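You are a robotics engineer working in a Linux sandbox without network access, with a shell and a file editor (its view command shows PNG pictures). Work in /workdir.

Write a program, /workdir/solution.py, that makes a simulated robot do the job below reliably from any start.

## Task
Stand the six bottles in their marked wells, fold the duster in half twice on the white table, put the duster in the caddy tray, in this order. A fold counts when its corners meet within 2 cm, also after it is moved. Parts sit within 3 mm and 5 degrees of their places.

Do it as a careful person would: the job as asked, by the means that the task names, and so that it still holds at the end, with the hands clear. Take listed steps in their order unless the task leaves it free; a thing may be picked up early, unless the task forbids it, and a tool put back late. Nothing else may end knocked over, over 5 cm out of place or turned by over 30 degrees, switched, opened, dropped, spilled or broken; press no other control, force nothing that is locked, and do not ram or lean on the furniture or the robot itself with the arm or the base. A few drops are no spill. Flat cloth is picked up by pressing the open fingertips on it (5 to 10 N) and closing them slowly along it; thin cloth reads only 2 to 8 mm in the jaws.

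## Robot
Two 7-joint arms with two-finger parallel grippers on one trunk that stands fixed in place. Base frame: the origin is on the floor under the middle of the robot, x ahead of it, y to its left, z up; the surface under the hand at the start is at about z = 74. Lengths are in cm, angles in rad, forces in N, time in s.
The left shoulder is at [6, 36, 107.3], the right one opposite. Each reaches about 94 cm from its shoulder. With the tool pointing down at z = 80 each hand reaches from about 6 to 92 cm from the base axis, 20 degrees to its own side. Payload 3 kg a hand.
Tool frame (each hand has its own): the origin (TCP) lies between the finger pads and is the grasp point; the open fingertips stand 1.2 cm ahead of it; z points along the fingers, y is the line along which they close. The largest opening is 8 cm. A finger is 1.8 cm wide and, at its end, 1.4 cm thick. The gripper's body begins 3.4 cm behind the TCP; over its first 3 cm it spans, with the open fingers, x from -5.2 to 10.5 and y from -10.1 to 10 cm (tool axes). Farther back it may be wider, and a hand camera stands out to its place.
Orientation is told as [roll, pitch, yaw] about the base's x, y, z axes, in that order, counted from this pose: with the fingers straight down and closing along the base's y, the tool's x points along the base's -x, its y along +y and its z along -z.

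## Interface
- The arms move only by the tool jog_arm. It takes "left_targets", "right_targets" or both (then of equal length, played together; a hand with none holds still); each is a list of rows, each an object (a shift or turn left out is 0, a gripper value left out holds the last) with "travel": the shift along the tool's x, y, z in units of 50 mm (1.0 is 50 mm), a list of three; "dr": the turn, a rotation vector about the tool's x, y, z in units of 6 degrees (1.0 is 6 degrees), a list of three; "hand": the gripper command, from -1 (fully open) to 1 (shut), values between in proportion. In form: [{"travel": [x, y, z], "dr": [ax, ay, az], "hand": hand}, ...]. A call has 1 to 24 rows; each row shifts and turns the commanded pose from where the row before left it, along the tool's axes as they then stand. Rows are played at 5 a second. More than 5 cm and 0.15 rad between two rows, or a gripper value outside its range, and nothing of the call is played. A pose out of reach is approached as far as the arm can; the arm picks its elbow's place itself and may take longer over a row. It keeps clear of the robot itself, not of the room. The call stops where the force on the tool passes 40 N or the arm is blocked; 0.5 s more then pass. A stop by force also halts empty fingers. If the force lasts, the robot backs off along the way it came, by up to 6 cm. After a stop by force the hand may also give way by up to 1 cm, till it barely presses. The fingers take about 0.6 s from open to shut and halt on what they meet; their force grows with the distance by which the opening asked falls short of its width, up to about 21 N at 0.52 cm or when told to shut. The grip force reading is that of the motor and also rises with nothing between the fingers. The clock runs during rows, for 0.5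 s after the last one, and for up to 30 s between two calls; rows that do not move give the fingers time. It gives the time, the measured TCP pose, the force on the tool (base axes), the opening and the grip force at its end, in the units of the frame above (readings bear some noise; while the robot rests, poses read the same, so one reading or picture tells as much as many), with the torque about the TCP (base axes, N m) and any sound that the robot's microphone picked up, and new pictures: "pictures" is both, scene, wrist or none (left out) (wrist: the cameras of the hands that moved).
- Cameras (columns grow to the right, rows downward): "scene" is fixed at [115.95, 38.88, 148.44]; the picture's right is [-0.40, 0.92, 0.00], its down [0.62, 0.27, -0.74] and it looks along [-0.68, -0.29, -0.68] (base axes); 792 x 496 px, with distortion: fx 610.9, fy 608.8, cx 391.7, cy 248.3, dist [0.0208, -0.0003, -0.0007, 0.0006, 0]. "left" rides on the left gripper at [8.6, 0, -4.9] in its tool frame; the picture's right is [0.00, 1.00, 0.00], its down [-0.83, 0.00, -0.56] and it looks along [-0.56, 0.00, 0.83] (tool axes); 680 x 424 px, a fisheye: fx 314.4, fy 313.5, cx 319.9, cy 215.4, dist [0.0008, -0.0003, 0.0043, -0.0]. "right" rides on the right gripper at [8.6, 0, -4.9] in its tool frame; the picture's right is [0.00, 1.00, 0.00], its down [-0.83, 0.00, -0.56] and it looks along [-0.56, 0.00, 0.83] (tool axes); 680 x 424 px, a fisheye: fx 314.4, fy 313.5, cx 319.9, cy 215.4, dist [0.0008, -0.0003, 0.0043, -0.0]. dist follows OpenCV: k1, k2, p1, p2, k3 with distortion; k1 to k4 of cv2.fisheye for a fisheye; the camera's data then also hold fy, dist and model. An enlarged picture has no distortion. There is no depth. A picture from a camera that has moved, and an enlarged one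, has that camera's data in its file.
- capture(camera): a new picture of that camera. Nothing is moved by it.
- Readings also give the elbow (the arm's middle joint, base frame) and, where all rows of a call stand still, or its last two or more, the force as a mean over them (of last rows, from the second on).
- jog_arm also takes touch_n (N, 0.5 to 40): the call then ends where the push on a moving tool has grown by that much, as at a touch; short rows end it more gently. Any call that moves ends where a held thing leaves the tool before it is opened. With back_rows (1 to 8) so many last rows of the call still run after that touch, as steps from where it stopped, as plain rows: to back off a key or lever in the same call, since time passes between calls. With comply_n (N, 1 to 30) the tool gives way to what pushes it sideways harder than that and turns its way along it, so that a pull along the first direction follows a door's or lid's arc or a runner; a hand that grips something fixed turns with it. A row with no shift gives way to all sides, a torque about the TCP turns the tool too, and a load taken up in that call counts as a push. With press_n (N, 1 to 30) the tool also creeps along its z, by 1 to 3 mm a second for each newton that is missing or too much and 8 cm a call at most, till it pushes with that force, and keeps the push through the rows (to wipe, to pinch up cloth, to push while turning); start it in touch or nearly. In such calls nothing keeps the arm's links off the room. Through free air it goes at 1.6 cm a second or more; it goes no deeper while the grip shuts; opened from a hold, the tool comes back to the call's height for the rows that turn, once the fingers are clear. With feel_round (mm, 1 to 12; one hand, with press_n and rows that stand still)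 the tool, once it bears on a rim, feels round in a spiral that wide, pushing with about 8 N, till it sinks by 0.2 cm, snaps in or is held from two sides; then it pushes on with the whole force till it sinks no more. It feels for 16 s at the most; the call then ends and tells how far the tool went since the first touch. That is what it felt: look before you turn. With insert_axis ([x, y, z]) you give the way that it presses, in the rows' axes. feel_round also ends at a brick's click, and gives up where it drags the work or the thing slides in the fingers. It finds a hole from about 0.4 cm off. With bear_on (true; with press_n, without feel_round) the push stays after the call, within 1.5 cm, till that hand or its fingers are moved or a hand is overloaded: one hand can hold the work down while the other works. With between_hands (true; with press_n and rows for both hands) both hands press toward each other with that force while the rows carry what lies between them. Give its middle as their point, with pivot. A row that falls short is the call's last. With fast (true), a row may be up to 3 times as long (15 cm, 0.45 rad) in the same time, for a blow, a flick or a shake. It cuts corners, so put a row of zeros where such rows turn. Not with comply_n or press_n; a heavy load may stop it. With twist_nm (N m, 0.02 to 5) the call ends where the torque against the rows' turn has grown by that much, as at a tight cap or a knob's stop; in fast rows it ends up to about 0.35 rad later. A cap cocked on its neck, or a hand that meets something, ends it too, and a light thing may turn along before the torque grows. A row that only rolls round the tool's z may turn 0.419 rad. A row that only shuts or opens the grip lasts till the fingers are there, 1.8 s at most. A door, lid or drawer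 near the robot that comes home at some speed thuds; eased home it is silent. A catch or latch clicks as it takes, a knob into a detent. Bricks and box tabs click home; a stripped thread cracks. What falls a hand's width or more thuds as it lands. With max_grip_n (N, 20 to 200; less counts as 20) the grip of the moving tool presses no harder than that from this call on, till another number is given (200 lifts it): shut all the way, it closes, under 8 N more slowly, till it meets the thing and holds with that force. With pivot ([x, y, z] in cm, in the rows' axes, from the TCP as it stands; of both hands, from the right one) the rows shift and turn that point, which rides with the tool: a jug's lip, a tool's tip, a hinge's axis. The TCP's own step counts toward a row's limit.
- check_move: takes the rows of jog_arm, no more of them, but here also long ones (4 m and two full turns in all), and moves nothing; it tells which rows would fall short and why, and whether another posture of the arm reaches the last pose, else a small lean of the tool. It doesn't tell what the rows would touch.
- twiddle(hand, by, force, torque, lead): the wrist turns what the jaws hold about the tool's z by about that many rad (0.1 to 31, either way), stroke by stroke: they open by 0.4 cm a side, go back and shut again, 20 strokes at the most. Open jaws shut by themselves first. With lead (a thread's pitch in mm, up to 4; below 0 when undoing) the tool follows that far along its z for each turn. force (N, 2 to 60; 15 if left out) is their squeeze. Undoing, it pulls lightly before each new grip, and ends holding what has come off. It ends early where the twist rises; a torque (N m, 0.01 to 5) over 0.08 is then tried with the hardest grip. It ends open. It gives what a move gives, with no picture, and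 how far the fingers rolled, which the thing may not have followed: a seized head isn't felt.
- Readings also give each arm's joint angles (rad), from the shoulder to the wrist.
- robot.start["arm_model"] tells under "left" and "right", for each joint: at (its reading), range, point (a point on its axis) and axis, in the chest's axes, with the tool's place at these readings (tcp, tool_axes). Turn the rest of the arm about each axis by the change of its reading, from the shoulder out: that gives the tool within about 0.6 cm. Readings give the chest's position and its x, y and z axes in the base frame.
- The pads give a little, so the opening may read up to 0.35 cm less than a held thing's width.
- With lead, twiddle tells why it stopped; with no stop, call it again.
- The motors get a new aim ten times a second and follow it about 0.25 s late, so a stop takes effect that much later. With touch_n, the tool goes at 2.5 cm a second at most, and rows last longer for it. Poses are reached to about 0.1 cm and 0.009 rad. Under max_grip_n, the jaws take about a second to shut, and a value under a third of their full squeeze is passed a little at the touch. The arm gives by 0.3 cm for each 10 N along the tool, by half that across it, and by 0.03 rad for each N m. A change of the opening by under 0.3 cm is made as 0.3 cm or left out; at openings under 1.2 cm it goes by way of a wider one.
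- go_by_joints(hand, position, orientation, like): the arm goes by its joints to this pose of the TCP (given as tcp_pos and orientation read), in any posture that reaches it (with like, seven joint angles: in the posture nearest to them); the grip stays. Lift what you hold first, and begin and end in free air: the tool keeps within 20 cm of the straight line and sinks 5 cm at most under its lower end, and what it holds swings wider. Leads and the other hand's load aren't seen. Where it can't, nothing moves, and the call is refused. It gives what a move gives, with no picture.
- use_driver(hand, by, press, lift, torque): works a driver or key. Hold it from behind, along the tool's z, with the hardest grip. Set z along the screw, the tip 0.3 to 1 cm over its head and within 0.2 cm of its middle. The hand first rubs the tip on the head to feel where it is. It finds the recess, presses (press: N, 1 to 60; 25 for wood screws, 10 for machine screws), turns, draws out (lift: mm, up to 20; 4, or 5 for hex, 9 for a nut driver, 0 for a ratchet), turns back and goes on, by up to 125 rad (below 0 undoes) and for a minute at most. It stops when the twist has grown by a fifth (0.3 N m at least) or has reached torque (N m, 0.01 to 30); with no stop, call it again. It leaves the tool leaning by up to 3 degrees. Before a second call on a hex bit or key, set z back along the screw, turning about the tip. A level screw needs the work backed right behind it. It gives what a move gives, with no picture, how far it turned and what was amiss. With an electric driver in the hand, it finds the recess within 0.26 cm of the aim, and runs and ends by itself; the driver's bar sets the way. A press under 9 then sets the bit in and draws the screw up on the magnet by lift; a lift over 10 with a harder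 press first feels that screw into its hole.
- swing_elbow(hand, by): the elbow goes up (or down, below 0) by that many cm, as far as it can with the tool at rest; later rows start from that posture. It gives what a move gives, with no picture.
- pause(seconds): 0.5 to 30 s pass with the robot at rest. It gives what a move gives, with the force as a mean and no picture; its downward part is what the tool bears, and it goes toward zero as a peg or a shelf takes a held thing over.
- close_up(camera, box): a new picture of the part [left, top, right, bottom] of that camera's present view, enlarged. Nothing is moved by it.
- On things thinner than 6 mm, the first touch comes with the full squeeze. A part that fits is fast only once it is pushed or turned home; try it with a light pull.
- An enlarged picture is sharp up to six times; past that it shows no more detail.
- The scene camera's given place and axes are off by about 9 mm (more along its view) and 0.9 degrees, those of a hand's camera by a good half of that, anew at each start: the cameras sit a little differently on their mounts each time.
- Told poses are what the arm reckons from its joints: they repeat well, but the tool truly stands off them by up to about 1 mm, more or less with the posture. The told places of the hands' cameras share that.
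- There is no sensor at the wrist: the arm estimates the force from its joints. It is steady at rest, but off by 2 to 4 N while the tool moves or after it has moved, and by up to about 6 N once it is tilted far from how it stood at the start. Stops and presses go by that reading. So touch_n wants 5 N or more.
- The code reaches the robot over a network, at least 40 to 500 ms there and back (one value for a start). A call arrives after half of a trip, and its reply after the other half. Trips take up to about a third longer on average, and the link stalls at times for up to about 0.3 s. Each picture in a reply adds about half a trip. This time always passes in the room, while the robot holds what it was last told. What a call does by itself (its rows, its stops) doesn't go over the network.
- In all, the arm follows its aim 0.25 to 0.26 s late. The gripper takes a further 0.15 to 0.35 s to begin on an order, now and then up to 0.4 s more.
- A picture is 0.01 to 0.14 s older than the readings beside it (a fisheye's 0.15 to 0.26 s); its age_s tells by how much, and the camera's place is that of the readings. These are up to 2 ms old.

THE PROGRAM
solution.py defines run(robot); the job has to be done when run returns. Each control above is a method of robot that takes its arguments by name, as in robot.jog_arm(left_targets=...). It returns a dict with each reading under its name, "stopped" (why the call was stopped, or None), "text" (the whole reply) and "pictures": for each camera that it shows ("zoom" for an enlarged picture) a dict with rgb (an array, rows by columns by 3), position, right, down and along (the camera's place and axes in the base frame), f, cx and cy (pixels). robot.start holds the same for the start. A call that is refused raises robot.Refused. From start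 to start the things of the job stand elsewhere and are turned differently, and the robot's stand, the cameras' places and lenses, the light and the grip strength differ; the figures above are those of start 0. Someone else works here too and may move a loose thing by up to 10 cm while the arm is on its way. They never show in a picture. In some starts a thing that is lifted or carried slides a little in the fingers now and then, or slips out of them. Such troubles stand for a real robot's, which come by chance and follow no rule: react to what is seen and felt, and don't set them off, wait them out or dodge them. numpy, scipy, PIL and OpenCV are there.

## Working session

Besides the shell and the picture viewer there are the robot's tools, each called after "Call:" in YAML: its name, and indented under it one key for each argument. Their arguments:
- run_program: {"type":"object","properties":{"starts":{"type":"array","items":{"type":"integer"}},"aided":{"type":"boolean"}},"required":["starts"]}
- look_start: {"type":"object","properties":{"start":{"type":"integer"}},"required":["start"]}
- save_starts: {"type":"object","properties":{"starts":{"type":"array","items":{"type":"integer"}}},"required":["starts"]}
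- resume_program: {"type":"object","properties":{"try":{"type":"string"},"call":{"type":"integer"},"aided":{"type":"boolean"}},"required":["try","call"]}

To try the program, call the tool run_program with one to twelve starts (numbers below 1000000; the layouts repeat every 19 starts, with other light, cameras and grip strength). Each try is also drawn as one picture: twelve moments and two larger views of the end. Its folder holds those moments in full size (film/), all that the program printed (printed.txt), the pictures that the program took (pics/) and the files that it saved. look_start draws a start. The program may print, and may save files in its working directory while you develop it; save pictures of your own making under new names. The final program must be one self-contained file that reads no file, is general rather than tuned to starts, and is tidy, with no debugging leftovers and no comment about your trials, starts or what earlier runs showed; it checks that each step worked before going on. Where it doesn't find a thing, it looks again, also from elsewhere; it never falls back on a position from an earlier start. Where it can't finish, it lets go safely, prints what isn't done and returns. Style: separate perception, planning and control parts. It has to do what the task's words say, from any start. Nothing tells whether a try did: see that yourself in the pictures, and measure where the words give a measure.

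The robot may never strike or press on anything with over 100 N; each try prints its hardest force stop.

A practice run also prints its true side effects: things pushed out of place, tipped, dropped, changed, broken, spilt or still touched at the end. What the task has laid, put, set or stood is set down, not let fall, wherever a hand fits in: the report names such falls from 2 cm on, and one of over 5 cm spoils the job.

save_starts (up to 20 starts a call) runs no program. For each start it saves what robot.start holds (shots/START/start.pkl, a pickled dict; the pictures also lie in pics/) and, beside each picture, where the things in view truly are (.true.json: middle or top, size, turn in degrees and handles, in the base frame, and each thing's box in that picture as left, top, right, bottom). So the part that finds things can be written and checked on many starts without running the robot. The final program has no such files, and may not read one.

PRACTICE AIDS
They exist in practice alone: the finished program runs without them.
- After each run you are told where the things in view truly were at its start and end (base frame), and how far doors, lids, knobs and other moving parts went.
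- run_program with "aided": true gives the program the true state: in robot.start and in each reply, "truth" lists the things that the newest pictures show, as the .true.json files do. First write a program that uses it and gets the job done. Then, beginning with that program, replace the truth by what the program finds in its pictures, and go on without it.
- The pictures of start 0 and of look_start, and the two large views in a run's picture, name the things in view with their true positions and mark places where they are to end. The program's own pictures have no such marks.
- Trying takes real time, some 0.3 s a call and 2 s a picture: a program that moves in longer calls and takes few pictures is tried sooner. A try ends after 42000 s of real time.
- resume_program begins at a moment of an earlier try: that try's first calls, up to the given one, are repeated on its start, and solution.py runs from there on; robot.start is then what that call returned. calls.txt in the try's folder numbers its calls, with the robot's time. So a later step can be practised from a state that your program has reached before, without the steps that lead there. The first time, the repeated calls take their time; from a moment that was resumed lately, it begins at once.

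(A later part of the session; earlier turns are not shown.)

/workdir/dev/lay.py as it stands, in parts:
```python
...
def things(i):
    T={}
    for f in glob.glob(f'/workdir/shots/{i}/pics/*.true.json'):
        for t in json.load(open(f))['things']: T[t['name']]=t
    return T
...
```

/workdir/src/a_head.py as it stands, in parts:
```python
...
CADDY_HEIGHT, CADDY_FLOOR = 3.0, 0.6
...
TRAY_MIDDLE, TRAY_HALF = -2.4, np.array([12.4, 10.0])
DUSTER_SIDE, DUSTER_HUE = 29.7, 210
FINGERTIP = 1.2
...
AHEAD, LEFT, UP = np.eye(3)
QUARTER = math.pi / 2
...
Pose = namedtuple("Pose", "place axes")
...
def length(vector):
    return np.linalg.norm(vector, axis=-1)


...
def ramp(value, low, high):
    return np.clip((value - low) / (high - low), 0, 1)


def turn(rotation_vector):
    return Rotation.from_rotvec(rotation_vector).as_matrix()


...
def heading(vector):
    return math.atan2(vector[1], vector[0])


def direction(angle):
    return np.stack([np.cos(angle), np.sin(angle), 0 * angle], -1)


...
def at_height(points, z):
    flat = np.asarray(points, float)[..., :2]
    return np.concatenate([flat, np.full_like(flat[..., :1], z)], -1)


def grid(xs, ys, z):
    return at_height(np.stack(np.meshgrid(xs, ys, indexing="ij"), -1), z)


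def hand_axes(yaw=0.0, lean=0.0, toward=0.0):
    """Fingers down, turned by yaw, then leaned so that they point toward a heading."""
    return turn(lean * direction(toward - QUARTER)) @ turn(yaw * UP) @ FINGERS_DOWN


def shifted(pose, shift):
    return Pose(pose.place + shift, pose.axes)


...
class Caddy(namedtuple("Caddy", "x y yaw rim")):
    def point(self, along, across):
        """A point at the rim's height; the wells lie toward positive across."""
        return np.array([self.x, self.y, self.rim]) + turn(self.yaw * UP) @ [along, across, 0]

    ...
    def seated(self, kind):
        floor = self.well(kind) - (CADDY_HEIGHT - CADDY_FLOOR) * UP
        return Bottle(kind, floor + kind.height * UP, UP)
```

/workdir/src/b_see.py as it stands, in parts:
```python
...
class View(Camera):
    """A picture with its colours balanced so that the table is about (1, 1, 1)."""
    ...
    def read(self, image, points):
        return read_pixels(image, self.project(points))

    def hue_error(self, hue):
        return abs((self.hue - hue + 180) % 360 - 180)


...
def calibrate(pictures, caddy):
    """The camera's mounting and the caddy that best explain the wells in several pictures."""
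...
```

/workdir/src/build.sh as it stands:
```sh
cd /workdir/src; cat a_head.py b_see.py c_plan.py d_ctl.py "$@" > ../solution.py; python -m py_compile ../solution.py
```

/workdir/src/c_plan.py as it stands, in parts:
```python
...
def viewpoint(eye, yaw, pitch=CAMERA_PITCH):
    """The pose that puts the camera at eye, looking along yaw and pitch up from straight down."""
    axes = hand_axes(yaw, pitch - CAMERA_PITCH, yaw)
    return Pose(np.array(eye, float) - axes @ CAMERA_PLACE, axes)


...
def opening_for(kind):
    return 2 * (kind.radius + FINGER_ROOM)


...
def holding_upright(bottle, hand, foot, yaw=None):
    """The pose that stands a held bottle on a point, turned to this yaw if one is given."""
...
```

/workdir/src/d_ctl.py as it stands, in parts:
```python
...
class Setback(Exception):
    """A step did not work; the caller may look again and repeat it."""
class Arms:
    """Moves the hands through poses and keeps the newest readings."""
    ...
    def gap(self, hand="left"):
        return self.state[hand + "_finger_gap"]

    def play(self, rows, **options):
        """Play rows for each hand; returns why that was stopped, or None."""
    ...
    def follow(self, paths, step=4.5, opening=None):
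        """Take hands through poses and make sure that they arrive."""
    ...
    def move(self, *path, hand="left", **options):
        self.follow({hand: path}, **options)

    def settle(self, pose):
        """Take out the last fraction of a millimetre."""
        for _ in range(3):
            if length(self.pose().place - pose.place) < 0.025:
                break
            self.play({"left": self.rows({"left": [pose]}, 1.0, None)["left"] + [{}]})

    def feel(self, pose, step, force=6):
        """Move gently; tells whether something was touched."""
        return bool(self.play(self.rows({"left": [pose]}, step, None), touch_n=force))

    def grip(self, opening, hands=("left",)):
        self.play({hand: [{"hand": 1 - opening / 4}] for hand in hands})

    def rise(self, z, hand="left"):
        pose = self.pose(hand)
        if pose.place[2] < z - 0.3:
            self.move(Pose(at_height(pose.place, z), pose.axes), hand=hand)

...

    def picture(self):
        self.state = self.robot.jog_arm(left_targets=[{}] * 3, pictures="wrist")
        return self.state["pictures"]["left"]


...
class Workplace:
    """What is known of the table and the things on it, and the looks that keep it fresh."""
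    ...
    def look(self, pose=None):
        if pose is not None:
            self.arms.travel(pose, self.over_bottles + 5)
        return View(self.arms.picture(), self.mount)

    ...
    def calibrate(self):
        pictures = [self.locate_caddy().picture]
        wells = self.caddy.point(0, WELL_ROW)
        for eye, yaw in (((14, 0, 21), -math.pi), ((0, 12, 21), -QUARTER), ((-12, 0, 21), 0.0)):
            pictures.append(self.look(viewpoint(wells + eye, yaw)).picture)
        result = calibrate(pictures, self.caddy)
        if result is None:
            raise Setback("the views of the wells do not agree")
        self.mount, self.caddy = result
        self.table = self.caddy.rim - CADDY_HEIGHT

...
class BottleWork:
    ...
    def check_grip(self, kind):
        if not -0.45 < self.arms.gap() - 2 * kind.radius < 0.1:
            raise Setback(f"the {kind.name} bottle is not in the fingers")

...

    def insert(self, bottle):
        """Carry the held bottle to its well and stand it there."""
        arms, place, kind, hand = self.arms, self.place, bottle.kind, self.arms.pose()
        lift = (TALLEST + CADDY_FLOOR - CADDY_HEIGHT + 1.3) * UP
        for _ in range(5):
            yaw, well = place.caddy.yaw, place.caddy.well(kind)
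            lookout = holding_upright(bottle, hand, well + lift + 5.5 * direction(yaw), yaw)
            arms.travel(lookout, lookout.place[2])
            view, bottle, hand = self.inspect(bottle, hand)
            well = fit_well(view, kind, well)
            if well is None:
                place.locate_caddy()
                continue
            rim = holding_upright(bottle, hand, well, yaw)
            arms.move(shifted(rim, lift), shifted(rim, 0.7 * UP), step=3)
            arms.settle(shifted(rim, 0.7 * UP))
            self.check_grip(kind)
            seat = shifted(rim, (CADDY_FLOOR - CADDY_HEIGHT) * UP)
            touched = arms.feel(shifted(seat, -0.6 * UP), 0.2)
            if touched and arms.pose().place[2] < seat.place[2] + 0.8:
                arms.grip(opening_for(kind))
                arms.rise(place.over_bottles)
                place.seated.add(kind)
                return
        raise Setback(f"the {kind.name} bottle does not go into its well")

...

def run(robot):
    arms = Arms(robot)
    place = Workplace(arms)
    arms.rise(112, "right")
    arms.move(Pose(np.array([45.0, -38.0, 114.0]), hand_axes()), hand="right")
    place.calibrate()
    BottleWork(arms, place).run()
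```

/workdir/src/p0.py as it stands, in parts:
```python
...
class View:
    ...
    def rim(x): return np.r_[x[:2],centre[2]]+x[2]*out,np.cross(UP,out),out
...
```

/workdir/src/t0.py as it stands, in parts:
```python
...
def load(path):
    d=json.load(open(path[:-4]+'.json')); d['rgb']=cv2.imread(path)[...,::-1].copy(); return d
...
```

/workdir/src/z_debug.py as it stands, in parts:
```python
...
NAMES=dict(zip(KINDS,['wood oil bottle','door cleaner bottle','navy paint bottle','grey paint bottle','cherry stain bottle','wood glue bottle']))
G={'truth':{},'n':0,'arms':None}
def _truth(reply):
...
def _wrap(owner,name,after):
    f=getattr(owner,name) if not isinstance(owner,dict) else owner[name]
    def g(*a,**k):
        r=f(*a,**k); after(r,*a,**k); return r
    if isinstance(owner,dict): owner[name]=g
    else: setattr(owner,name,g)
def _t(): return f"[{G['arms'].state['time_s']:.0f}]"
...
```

```bash
cd /workdir/src; python - <<'E'
s=open('b_see.py').read()
s+='''class Cloth(namedtuple("Cloth", "points whole")):
    """The duster's outline on a level plane; whole tells that none of it is out of view."""

    def corners(self):
        """Far left, near left, near right and far right."""
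        (_, _), (_, _), degrees = cv2.minAreaRect(self.points[:, :2].astype(np.float32))
        yaw = math.radians((degrees + 45) % 90 - 45)
        return np.array([self.points[(self.points @ direction(yaw + (0.5 + i) * QUARTER)).argmax()]
                         for i in range(4)])

    def sides(self):
        """The lengths of the left, near, right and far sides."""
        corners = self.corners()
        return length(corners - np.roll(corners, -1, 0))

    def middle(self):
        return self.corners().mean(0)


def find_duster(view, z, cell=0.1):
    """The largest patch of the duster's blue as it would lie at this height, or None."""
    points = grid(np.arange(18, 105, cell), view.place[1] + np.arange(-45, 45, cell), z)
    blue = ramp(view.hue_error(DUSTER_HUE), 16, 10) * ramp(view.saturation, 0.15, 0.5)
    blue = view.read(blue.astype(np.float32), points)
    mask = cv2.morphologyEx((blue > 0.55).astype(np.uint8), cv2.MORPH_OPEN, np.ones((5, 5)))
    outlines, _ = cv2.findContours(mask, cv2.RETR_EXTERNAL, cv2.CHAIN_APPROX_NONE)
    outline = max(outlines, key=cv2.contourArea, default=None)
    if outline is None or cv2.contourArea(outline) * cell ** 2 < 40:
        return None
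    columns, rows = outline[:, 0].T
    unseen = cv2.dilate(np.isnan(blue).astype(np.uint8), np.ones((7, 7)))
    return Cloth(points[rows, columns], not unseen[rows, columns].any())


'''
open('b_see.py','w').write(s)
s=open('c_plan.py').read()
s+='''SIDES = {"left": 1, "right": -1}
PINCH_SPAN, PINCH_OPENING, PINCH_FORCE = 10.0, 4.0, 7.0
OVERHANG = 2.5  # of the folded strip beyond the table's edge, where it can be clamped


def pinch_poses(middle, yaw, z, pitch=0.0):
    """Both hands on a line across the duster, their wrists leaning apart."""
    return {hand: Pose(at_height(middle, z) + side * PINCH_SPAN * direction(yaw + QUARTER),
                       turn(-pitch * LEFT) @ hand_axes(yaw - QUARTER, 0.2, yaw - side * QUARTER))
            for hand, side in SIDES.items()}


def first_fold_path(edge, table):
    """Lifted by its middle line, the duster hangs doubled; this trails it flat toward the robot."""
    y = edge + OVERHANG - DUSTER_SIDE / 2
    return [pinch_poses([x, y], 0.0, table + height, pitch) for x, height, pitch in
            ((75.5, 18, 0.35), (74.5, 16, 0.35), (67.5, 11, 0.3), (59.5, 4, 0.2), (58, 2.8, 0.2))]


def fingertips_at(x, y, z, lean=0.0, yaw=0.0):
    """The pose with the fingertips at a point, leaning in over the table's left edge."""
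    axes = hand_axes(yaw, lean, yaw - QUARTER)
    return Pose(np.array([x, y, z]) - FINGERTIP * axes[:, 2], axes)


'''
open('c_plan.py','w').write(s)
s=open('d_ctl.py').read()
s=s.replace('''        for eye, yaw in (((14, 0, 21), -math.pi), ((0, 12, 21), -QUARTER), ((-12, 0, 21), 0.0)):
            pictures.append(self.look(viewpoint(wells + eye, yaw)).picture)
''','''        for eye, yaw, pitch in (((14, 0, 21), -math.pi, 0.6), ((0, 1, 21), -QUARTER, 0.1),
                                ((0, 18, 17), -QUARTER, 1.0), ((-12, 0, 21), 0.0, 0.6)):
            pictures.append(self.look(viewpoint(wells + eye, yaw, pitch)).picture)
''')
a=s.index("            rim = holding_upright(bottle, hand, well, yaw)"); b=s.index('        raise Setback(f"the {kind.name} bottle does not go')
s=s[:a]+'''            rim = holding_upright(bottle, hand, well, yaw)
            arms.move(shifted(rim, lift), shifted(rim, 1.0 * UP), step=3)
            if self.lower_into_well(kind, rim, 0.12 + 0.06 * attempt):
                arms.grip(opening_for(kind))
                arms.rise(place.over_bottles)
                place.seated.add(kind)
                return
'''+s[b:]
s=s.replace('''        for _ in range(5):
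            yaw, well''','''        for attempt in range(4):
            yaw, well''')
s=s.replace('''    def insert(self, bottle):''','''    def lower_into_well(self, kind, rim, search):
        """Lower the held bottle till it stands, trying a little aside if it meets the rim."""
        arms, depth = self.arms, CADDY_HEIGHT - CADDY_FLOOR
        for aside in (0 * UP, AHEAD, -AHEAD, LEFT, -LEFT):
            aim = shifted(rim, search * aside)
            arms.settle(shifted(aim, 0.45 * UP))
            self.check_grip(kind)
            touched = arms.feel(shifted(aim, -(depth + 0.7) * UP), 0.2)
            if touched and arms.pose().place[2] < aim.place[2] - depth + 0.8:
                return True
            arms.move(shifted(aim, 0.45 * UP), step=1)
        return False

    def insert(self, bottle):''')
a=s.index("def run(robot):")
s=s[:a]+'''class DusterWork:
    def __init__(self, arms, place):
        self.arms, self.place = arms, place

    def find(self, near, height, z=None):
        """Look down on the duster, from elsewhere too if need be."""
        place = self.place
        z = place.table + 0.2 if z is None else z
        for aside in ((0, 0), (0, 0), (-10, 8), (10, 8), (-25, 0)):
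            eye = at_height(near[:2] + aside, place.table + height) - 0.35 * height * AHEAD
            cloth = find_duster(place.look(viewpoint(eye, 0.0, 0.45)), z)
            if cloth is not None:
                if cloth.whole and length(cloth.middle()[:2] - near[:2] - aside) < 5:
                    return cloth
                near = cloth.middle()
        raise Setback("the duster was not found")

    def check_hold(self, hands=("left",)):
        if any(self.arms.gap(hand) < 0.08 for hand in hands):
            raise Setback("the duster is not in the fingers")

    def both(self, *path, **options):
        self.arms.follow({hand: [poses[hand] for poses in path] for hand in SIDES}, **options)

    def pinch(self):
        """Press the open fingertips on the cloth and close them slowly along it."""
        arms = self.arms
        for _ in range(4):
            arms.play({hand: [{}] * 4 for hand in SIDES}, press_n=PINCH_FORCE)
            if min(arms.state[hand + "_force"][2] for hand in SIDES) > PINCH_FORCE - 3:
                break
        for _ in range(4):
            count = max(2, round(1.5 * max(map(arms.gap, SIDES))))
            rows = {hand: [{"hand": 1 - gap / 4} for gap in np.linspace(arms.gap(hand), 0, count + 1)[1:]]
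                    + [{"hand": 1}] * 2 for hand in SIDES}
            if not arms.play(rows, press_n=PINCH_FORCE):
                break
        self.check_hold(SIDES)

    def fold_first(self, cloth):
        arms, table = self.arms, self.place.table
        far_left, near_left, near_right, far_right = cloth.corners()
        middle = cloth.middle()
        yaw = heading(far_left + near_left - near_right - far_right) - QUARTER
        above = pinch_poses(middle, yaw, table + 32)
        arms.move(above["left"], opening=PINCH_OPENING)
        arms.move(above["right"], hand="right", opening=PINCH_OPENING)
        self.both(*(pinch_poses(middle, yaw, table + height) for height in (8, 2)))
        self.pinch()
        path = first_fold_path(self.place.edge, table)
        self.both(pinch_poses(middle, yaw, table + 17), path[0], step=2)
        self.check_hold(SIDES)
        self.both(*path[1:], step=1.5)
        self.check_hold(SIDES)
        arms.grip(PINCH_OPENING, SIDES)
        self.both({hand: shifted(pose, 14 * UP) for hand, pose in path[-1].items()}, step=2.5)
        arms.park()

    def clamp(self, x, y):
        """Close the fingers, one above and one below, on what overhangs the table's edge."""
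        arms, table, edge = self.arms, self.place.table, self.place.edge
        arms.travel(fingertips_at(x, edge + 8, table + 14, 0.8), table + 14, opening=7)
        arms.move(fingertips_at(x, edge + 6, table + 0.1, 1.3))
        arms.move(fingertips_at(x, y, table + 0.1, 1.3), step=1.5)
        arms.grip(0)
        self.check_hold()

    def let_go(self, away):
        """Open the fingers while drawing them off the cloth's end."""
        pose = self.arms.pose()
        travel = (pose.axes.T @ (1.5 * away + 0.5 * UP) / 4 / 5).tolist()
        self.arms.play({"left": [{"travel": travel, "hand": 1 - gap / 4} for gap in (1.5, 3, 4.5, 6)]})
        self.arms.move(shifted(pose, 3 * away + 6 * UP), shifted(pose, 3 * away + 13 * UP), step=3)

    def lower_end(self):
        """The middle of the strip's end that lies on the table while the other end is held."""
        cloth = find_duster(self.place.look(), self.place.table + 0.2)
        if cloth is None:
            raise Setback("the strip's end was not seen")
        lying = Cloth(cloth.points[cloth.points[:, 1] < self.place.edge - 6], True)
        return lying.corners()[2:].mean(0)

    def fold_second(self, cloth):
        arms, table, edge = self.arms, self.place.table, self.place.edge
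        x, end, _ = cloth.corners()[:2].mean(0)
        y = max(end - 1.9, edge + 0.2)
        self.clamp(x, y)
        drawn = edge + 6
        arms.move(fingertips_at(x, y + 1.3, table + 3, 1.1), fingertips_at(x, edge + 4, table + 9, 0.4),
                  fingertips_at(x, drawn, table + 13), step=2)
        for _ in range(3):
            self.check_hold()
            lower = self.lower_end()
            short = edge - 12.3 - lower[1]
            if short < 0.3:
                break
            drawn += short
            arms.move(fingertips_at(x, drawn, table + 13), step=1)
        arms.move(fingertips_at(x, edge + 1, table + 13.3), step=1.7)
        lower = self.lower_end()
        x, y = lower[0], lower[1] + 1.6 + (end - y)
        arms.move(fingertips_at(x, edge - 3.5, table + 10), fingertips_at(x, y + 1.5, table + 5.5),
                  fingertips_at(x, y, table + 2.5), step=1.7)
        self.check_hold()
        self.let_go(-LEFT)

    def put_in_tray(self, cloth):
        arms, table, edge = self.arms, self.place.table, self.place.edge
        x, crease, _ = cloth.corners()[:2].mean(0)
        self.clamp(x, max(crease - 2.0, edge + 0.2))
        tray = self.place.caddy.point(0, TRAY_MIDDLE)
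        arms.move(fingertips_at(x, edge + 0.5, table + 4, 1.1), fingertips_at(x, edge, table + 11, 0.4),
                  fingertips_at(x, edge - 2, table + 17), step=2.5)
        self.check_hold()
        path = [fingertips_at(tray[0] + ahead, tray[1], table + height, yaw=QUARTER) for ahead, height in
                ((22.5, 17), (10.5, 17), (4.5, 11.5), (-2.5, 5.5), (-3.9, 3.2))]
        arms.move(path[0], step=2.5)
        self.check_hold()
        arms.move(*path[1:], step=1.7)
        self.let_go(-AHEAD)

    def run(self):
        place = self.place
        cloth = self.find(np.array([72, place.edge - 28]), 36)
        self.fold_first(cloth)
        cloth = self.find(np.array([64, place.edge - 11]), 32)
        self.fold_second(cloth)
        cloth = self.find(np.array([64, place.edge - 4]), 26)
        self.put_in_tray(cloth)
        cloth = self.find(place.caddy.point(0, TRAY_MIDDLE), 26, place.table + CADDY_FLOOR + 0.4)


def run(robot):
    arms = Arms(robot)
    place = Workplace(arms)
    arms.park()
    place.calibrate()
    BottleWork(arms, place).run()
    DusterWork(arms, place).run()
'''
s=s.replace('''    def picture(self):''','''    def park(self):
        """Put the right hand high up and out of the left hand's way."""
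        self.rise(110, "right")
        self.move(Pose(np.array([45.0, -38.0, 114.0]), hand_axes()), hand="right")

    def picture(self):''')
open('d_ctl.py','w').write(s)
s=open('z_debug.py').read()
s+='''def _true_cloth():
    d=G['truth'].get('duster')
    if not d: return ''
    c=np.array(d['own_corners']); k=lambda i,j: round(float(length(c[i]-c[j])),1)
    return f"\\n      true {c.tolist()} top {d['top_z']} AB {k(0,1)} CD {k(2,3)} AD {k(0,3)} BC {k(1,2)} AC {k(0,2)} BD {k(1,3)}"
_wrap(DusterWork,'find',lambda r,s,*a:print(_t(),'cloth',r.corners()[:,:2].round(1).tolist(),r.sides(),'area',round(cv2.contourArea(r.points[:,:2].astype(np.float32))),_true_cloth()))
_wrap(DusterWork,'lower_end',lambda r,s:print(_t(),'lower end',r,s.arms.pose().place,s.arms.gap(),_true_cloth()))
_wrap(DusterWork,'pinch',lambda r,s:print(_t(),'pinched',[(s.arms.pose(h).place,s.arms.gap(h)) for h in SIDES]))
_wrap(DusterWork,'clamp',lambda r,s,*a:print(_t(),'clamped',s.arms.pose().place,s.arms.gap(),s.arms.state['left_force']))
'''
open('z_debug.py','w').write(s)
E
sh build.sh z_debug.py; cat > t8.py <<'E'
import sys,glob,time; sys.path.insert(0,'/workdir'); from solution import *
from t0 import load
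sys.path.append('../dev'); from lay import things
for run,st in (('030_start7',7),('030_start11',11)):
    pics=[load(f) for f in sorted(glob.glob(f'../runs/{run}/pics/*left.png'))[1:]]
    t=time.time(); c=find_duster(View(pics[7],np.load(f'../tmp/mount_{run}.npy')),74.2); print(c.corners(),c.whole,c.sides(),things(st)['duster']['own_corners'],time.time()-t)
E
python t8.py
```

```text
[[ 83.5   12.44  74.2 ]
 [ 55.7    5.44  74.2 ]
 [ 62.7  -22.86  74.2 ]
 [ 91.1  -15.56  74.2 ]] True [28.67 29.15 29.32 29.01] [[83.8, 12.8, 74.1], [55.4, 5.4, 74.2], [62.7, -23.3, 74.1], [91.5, -15.8, 74.2]] 0.20552992820739746
[[ 88.6    2.36  74.2 ]
 [ 60.1    5.66  74.2 ]
 [ 56.8  -23.44  74.2 ]
 [ 85.8  -26.44  74.2 ]] True [28.69 29.29 29.15 28.94] [[89.1, 2.8, 74.1], [60.0, 5.9, 74.2], [56.6, -23.6, 74.1], [86.2, -26.7, 74.2]] 0.1384890079498291
```

```bash
cd /workdir/src; python - <<'E'
s=open('z_debug.py').read()
s=s.replace("G={'truth'","""import builtins
def print(*a):
    with open('log.txt','a') as f: builtins.print(*a,file=f)
G={'truth'""")
s+='''_run=run
def run(robot):
    import traceback
    try: _run(robot)
    except Exception:
        print(traceback.format_exc()); builtins.print(traceback.format_exc()[-300:])
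'''
open('z_debug.py','w').write(s)
E
sh build.sh z_debug.py
```

```text
(no output)
```

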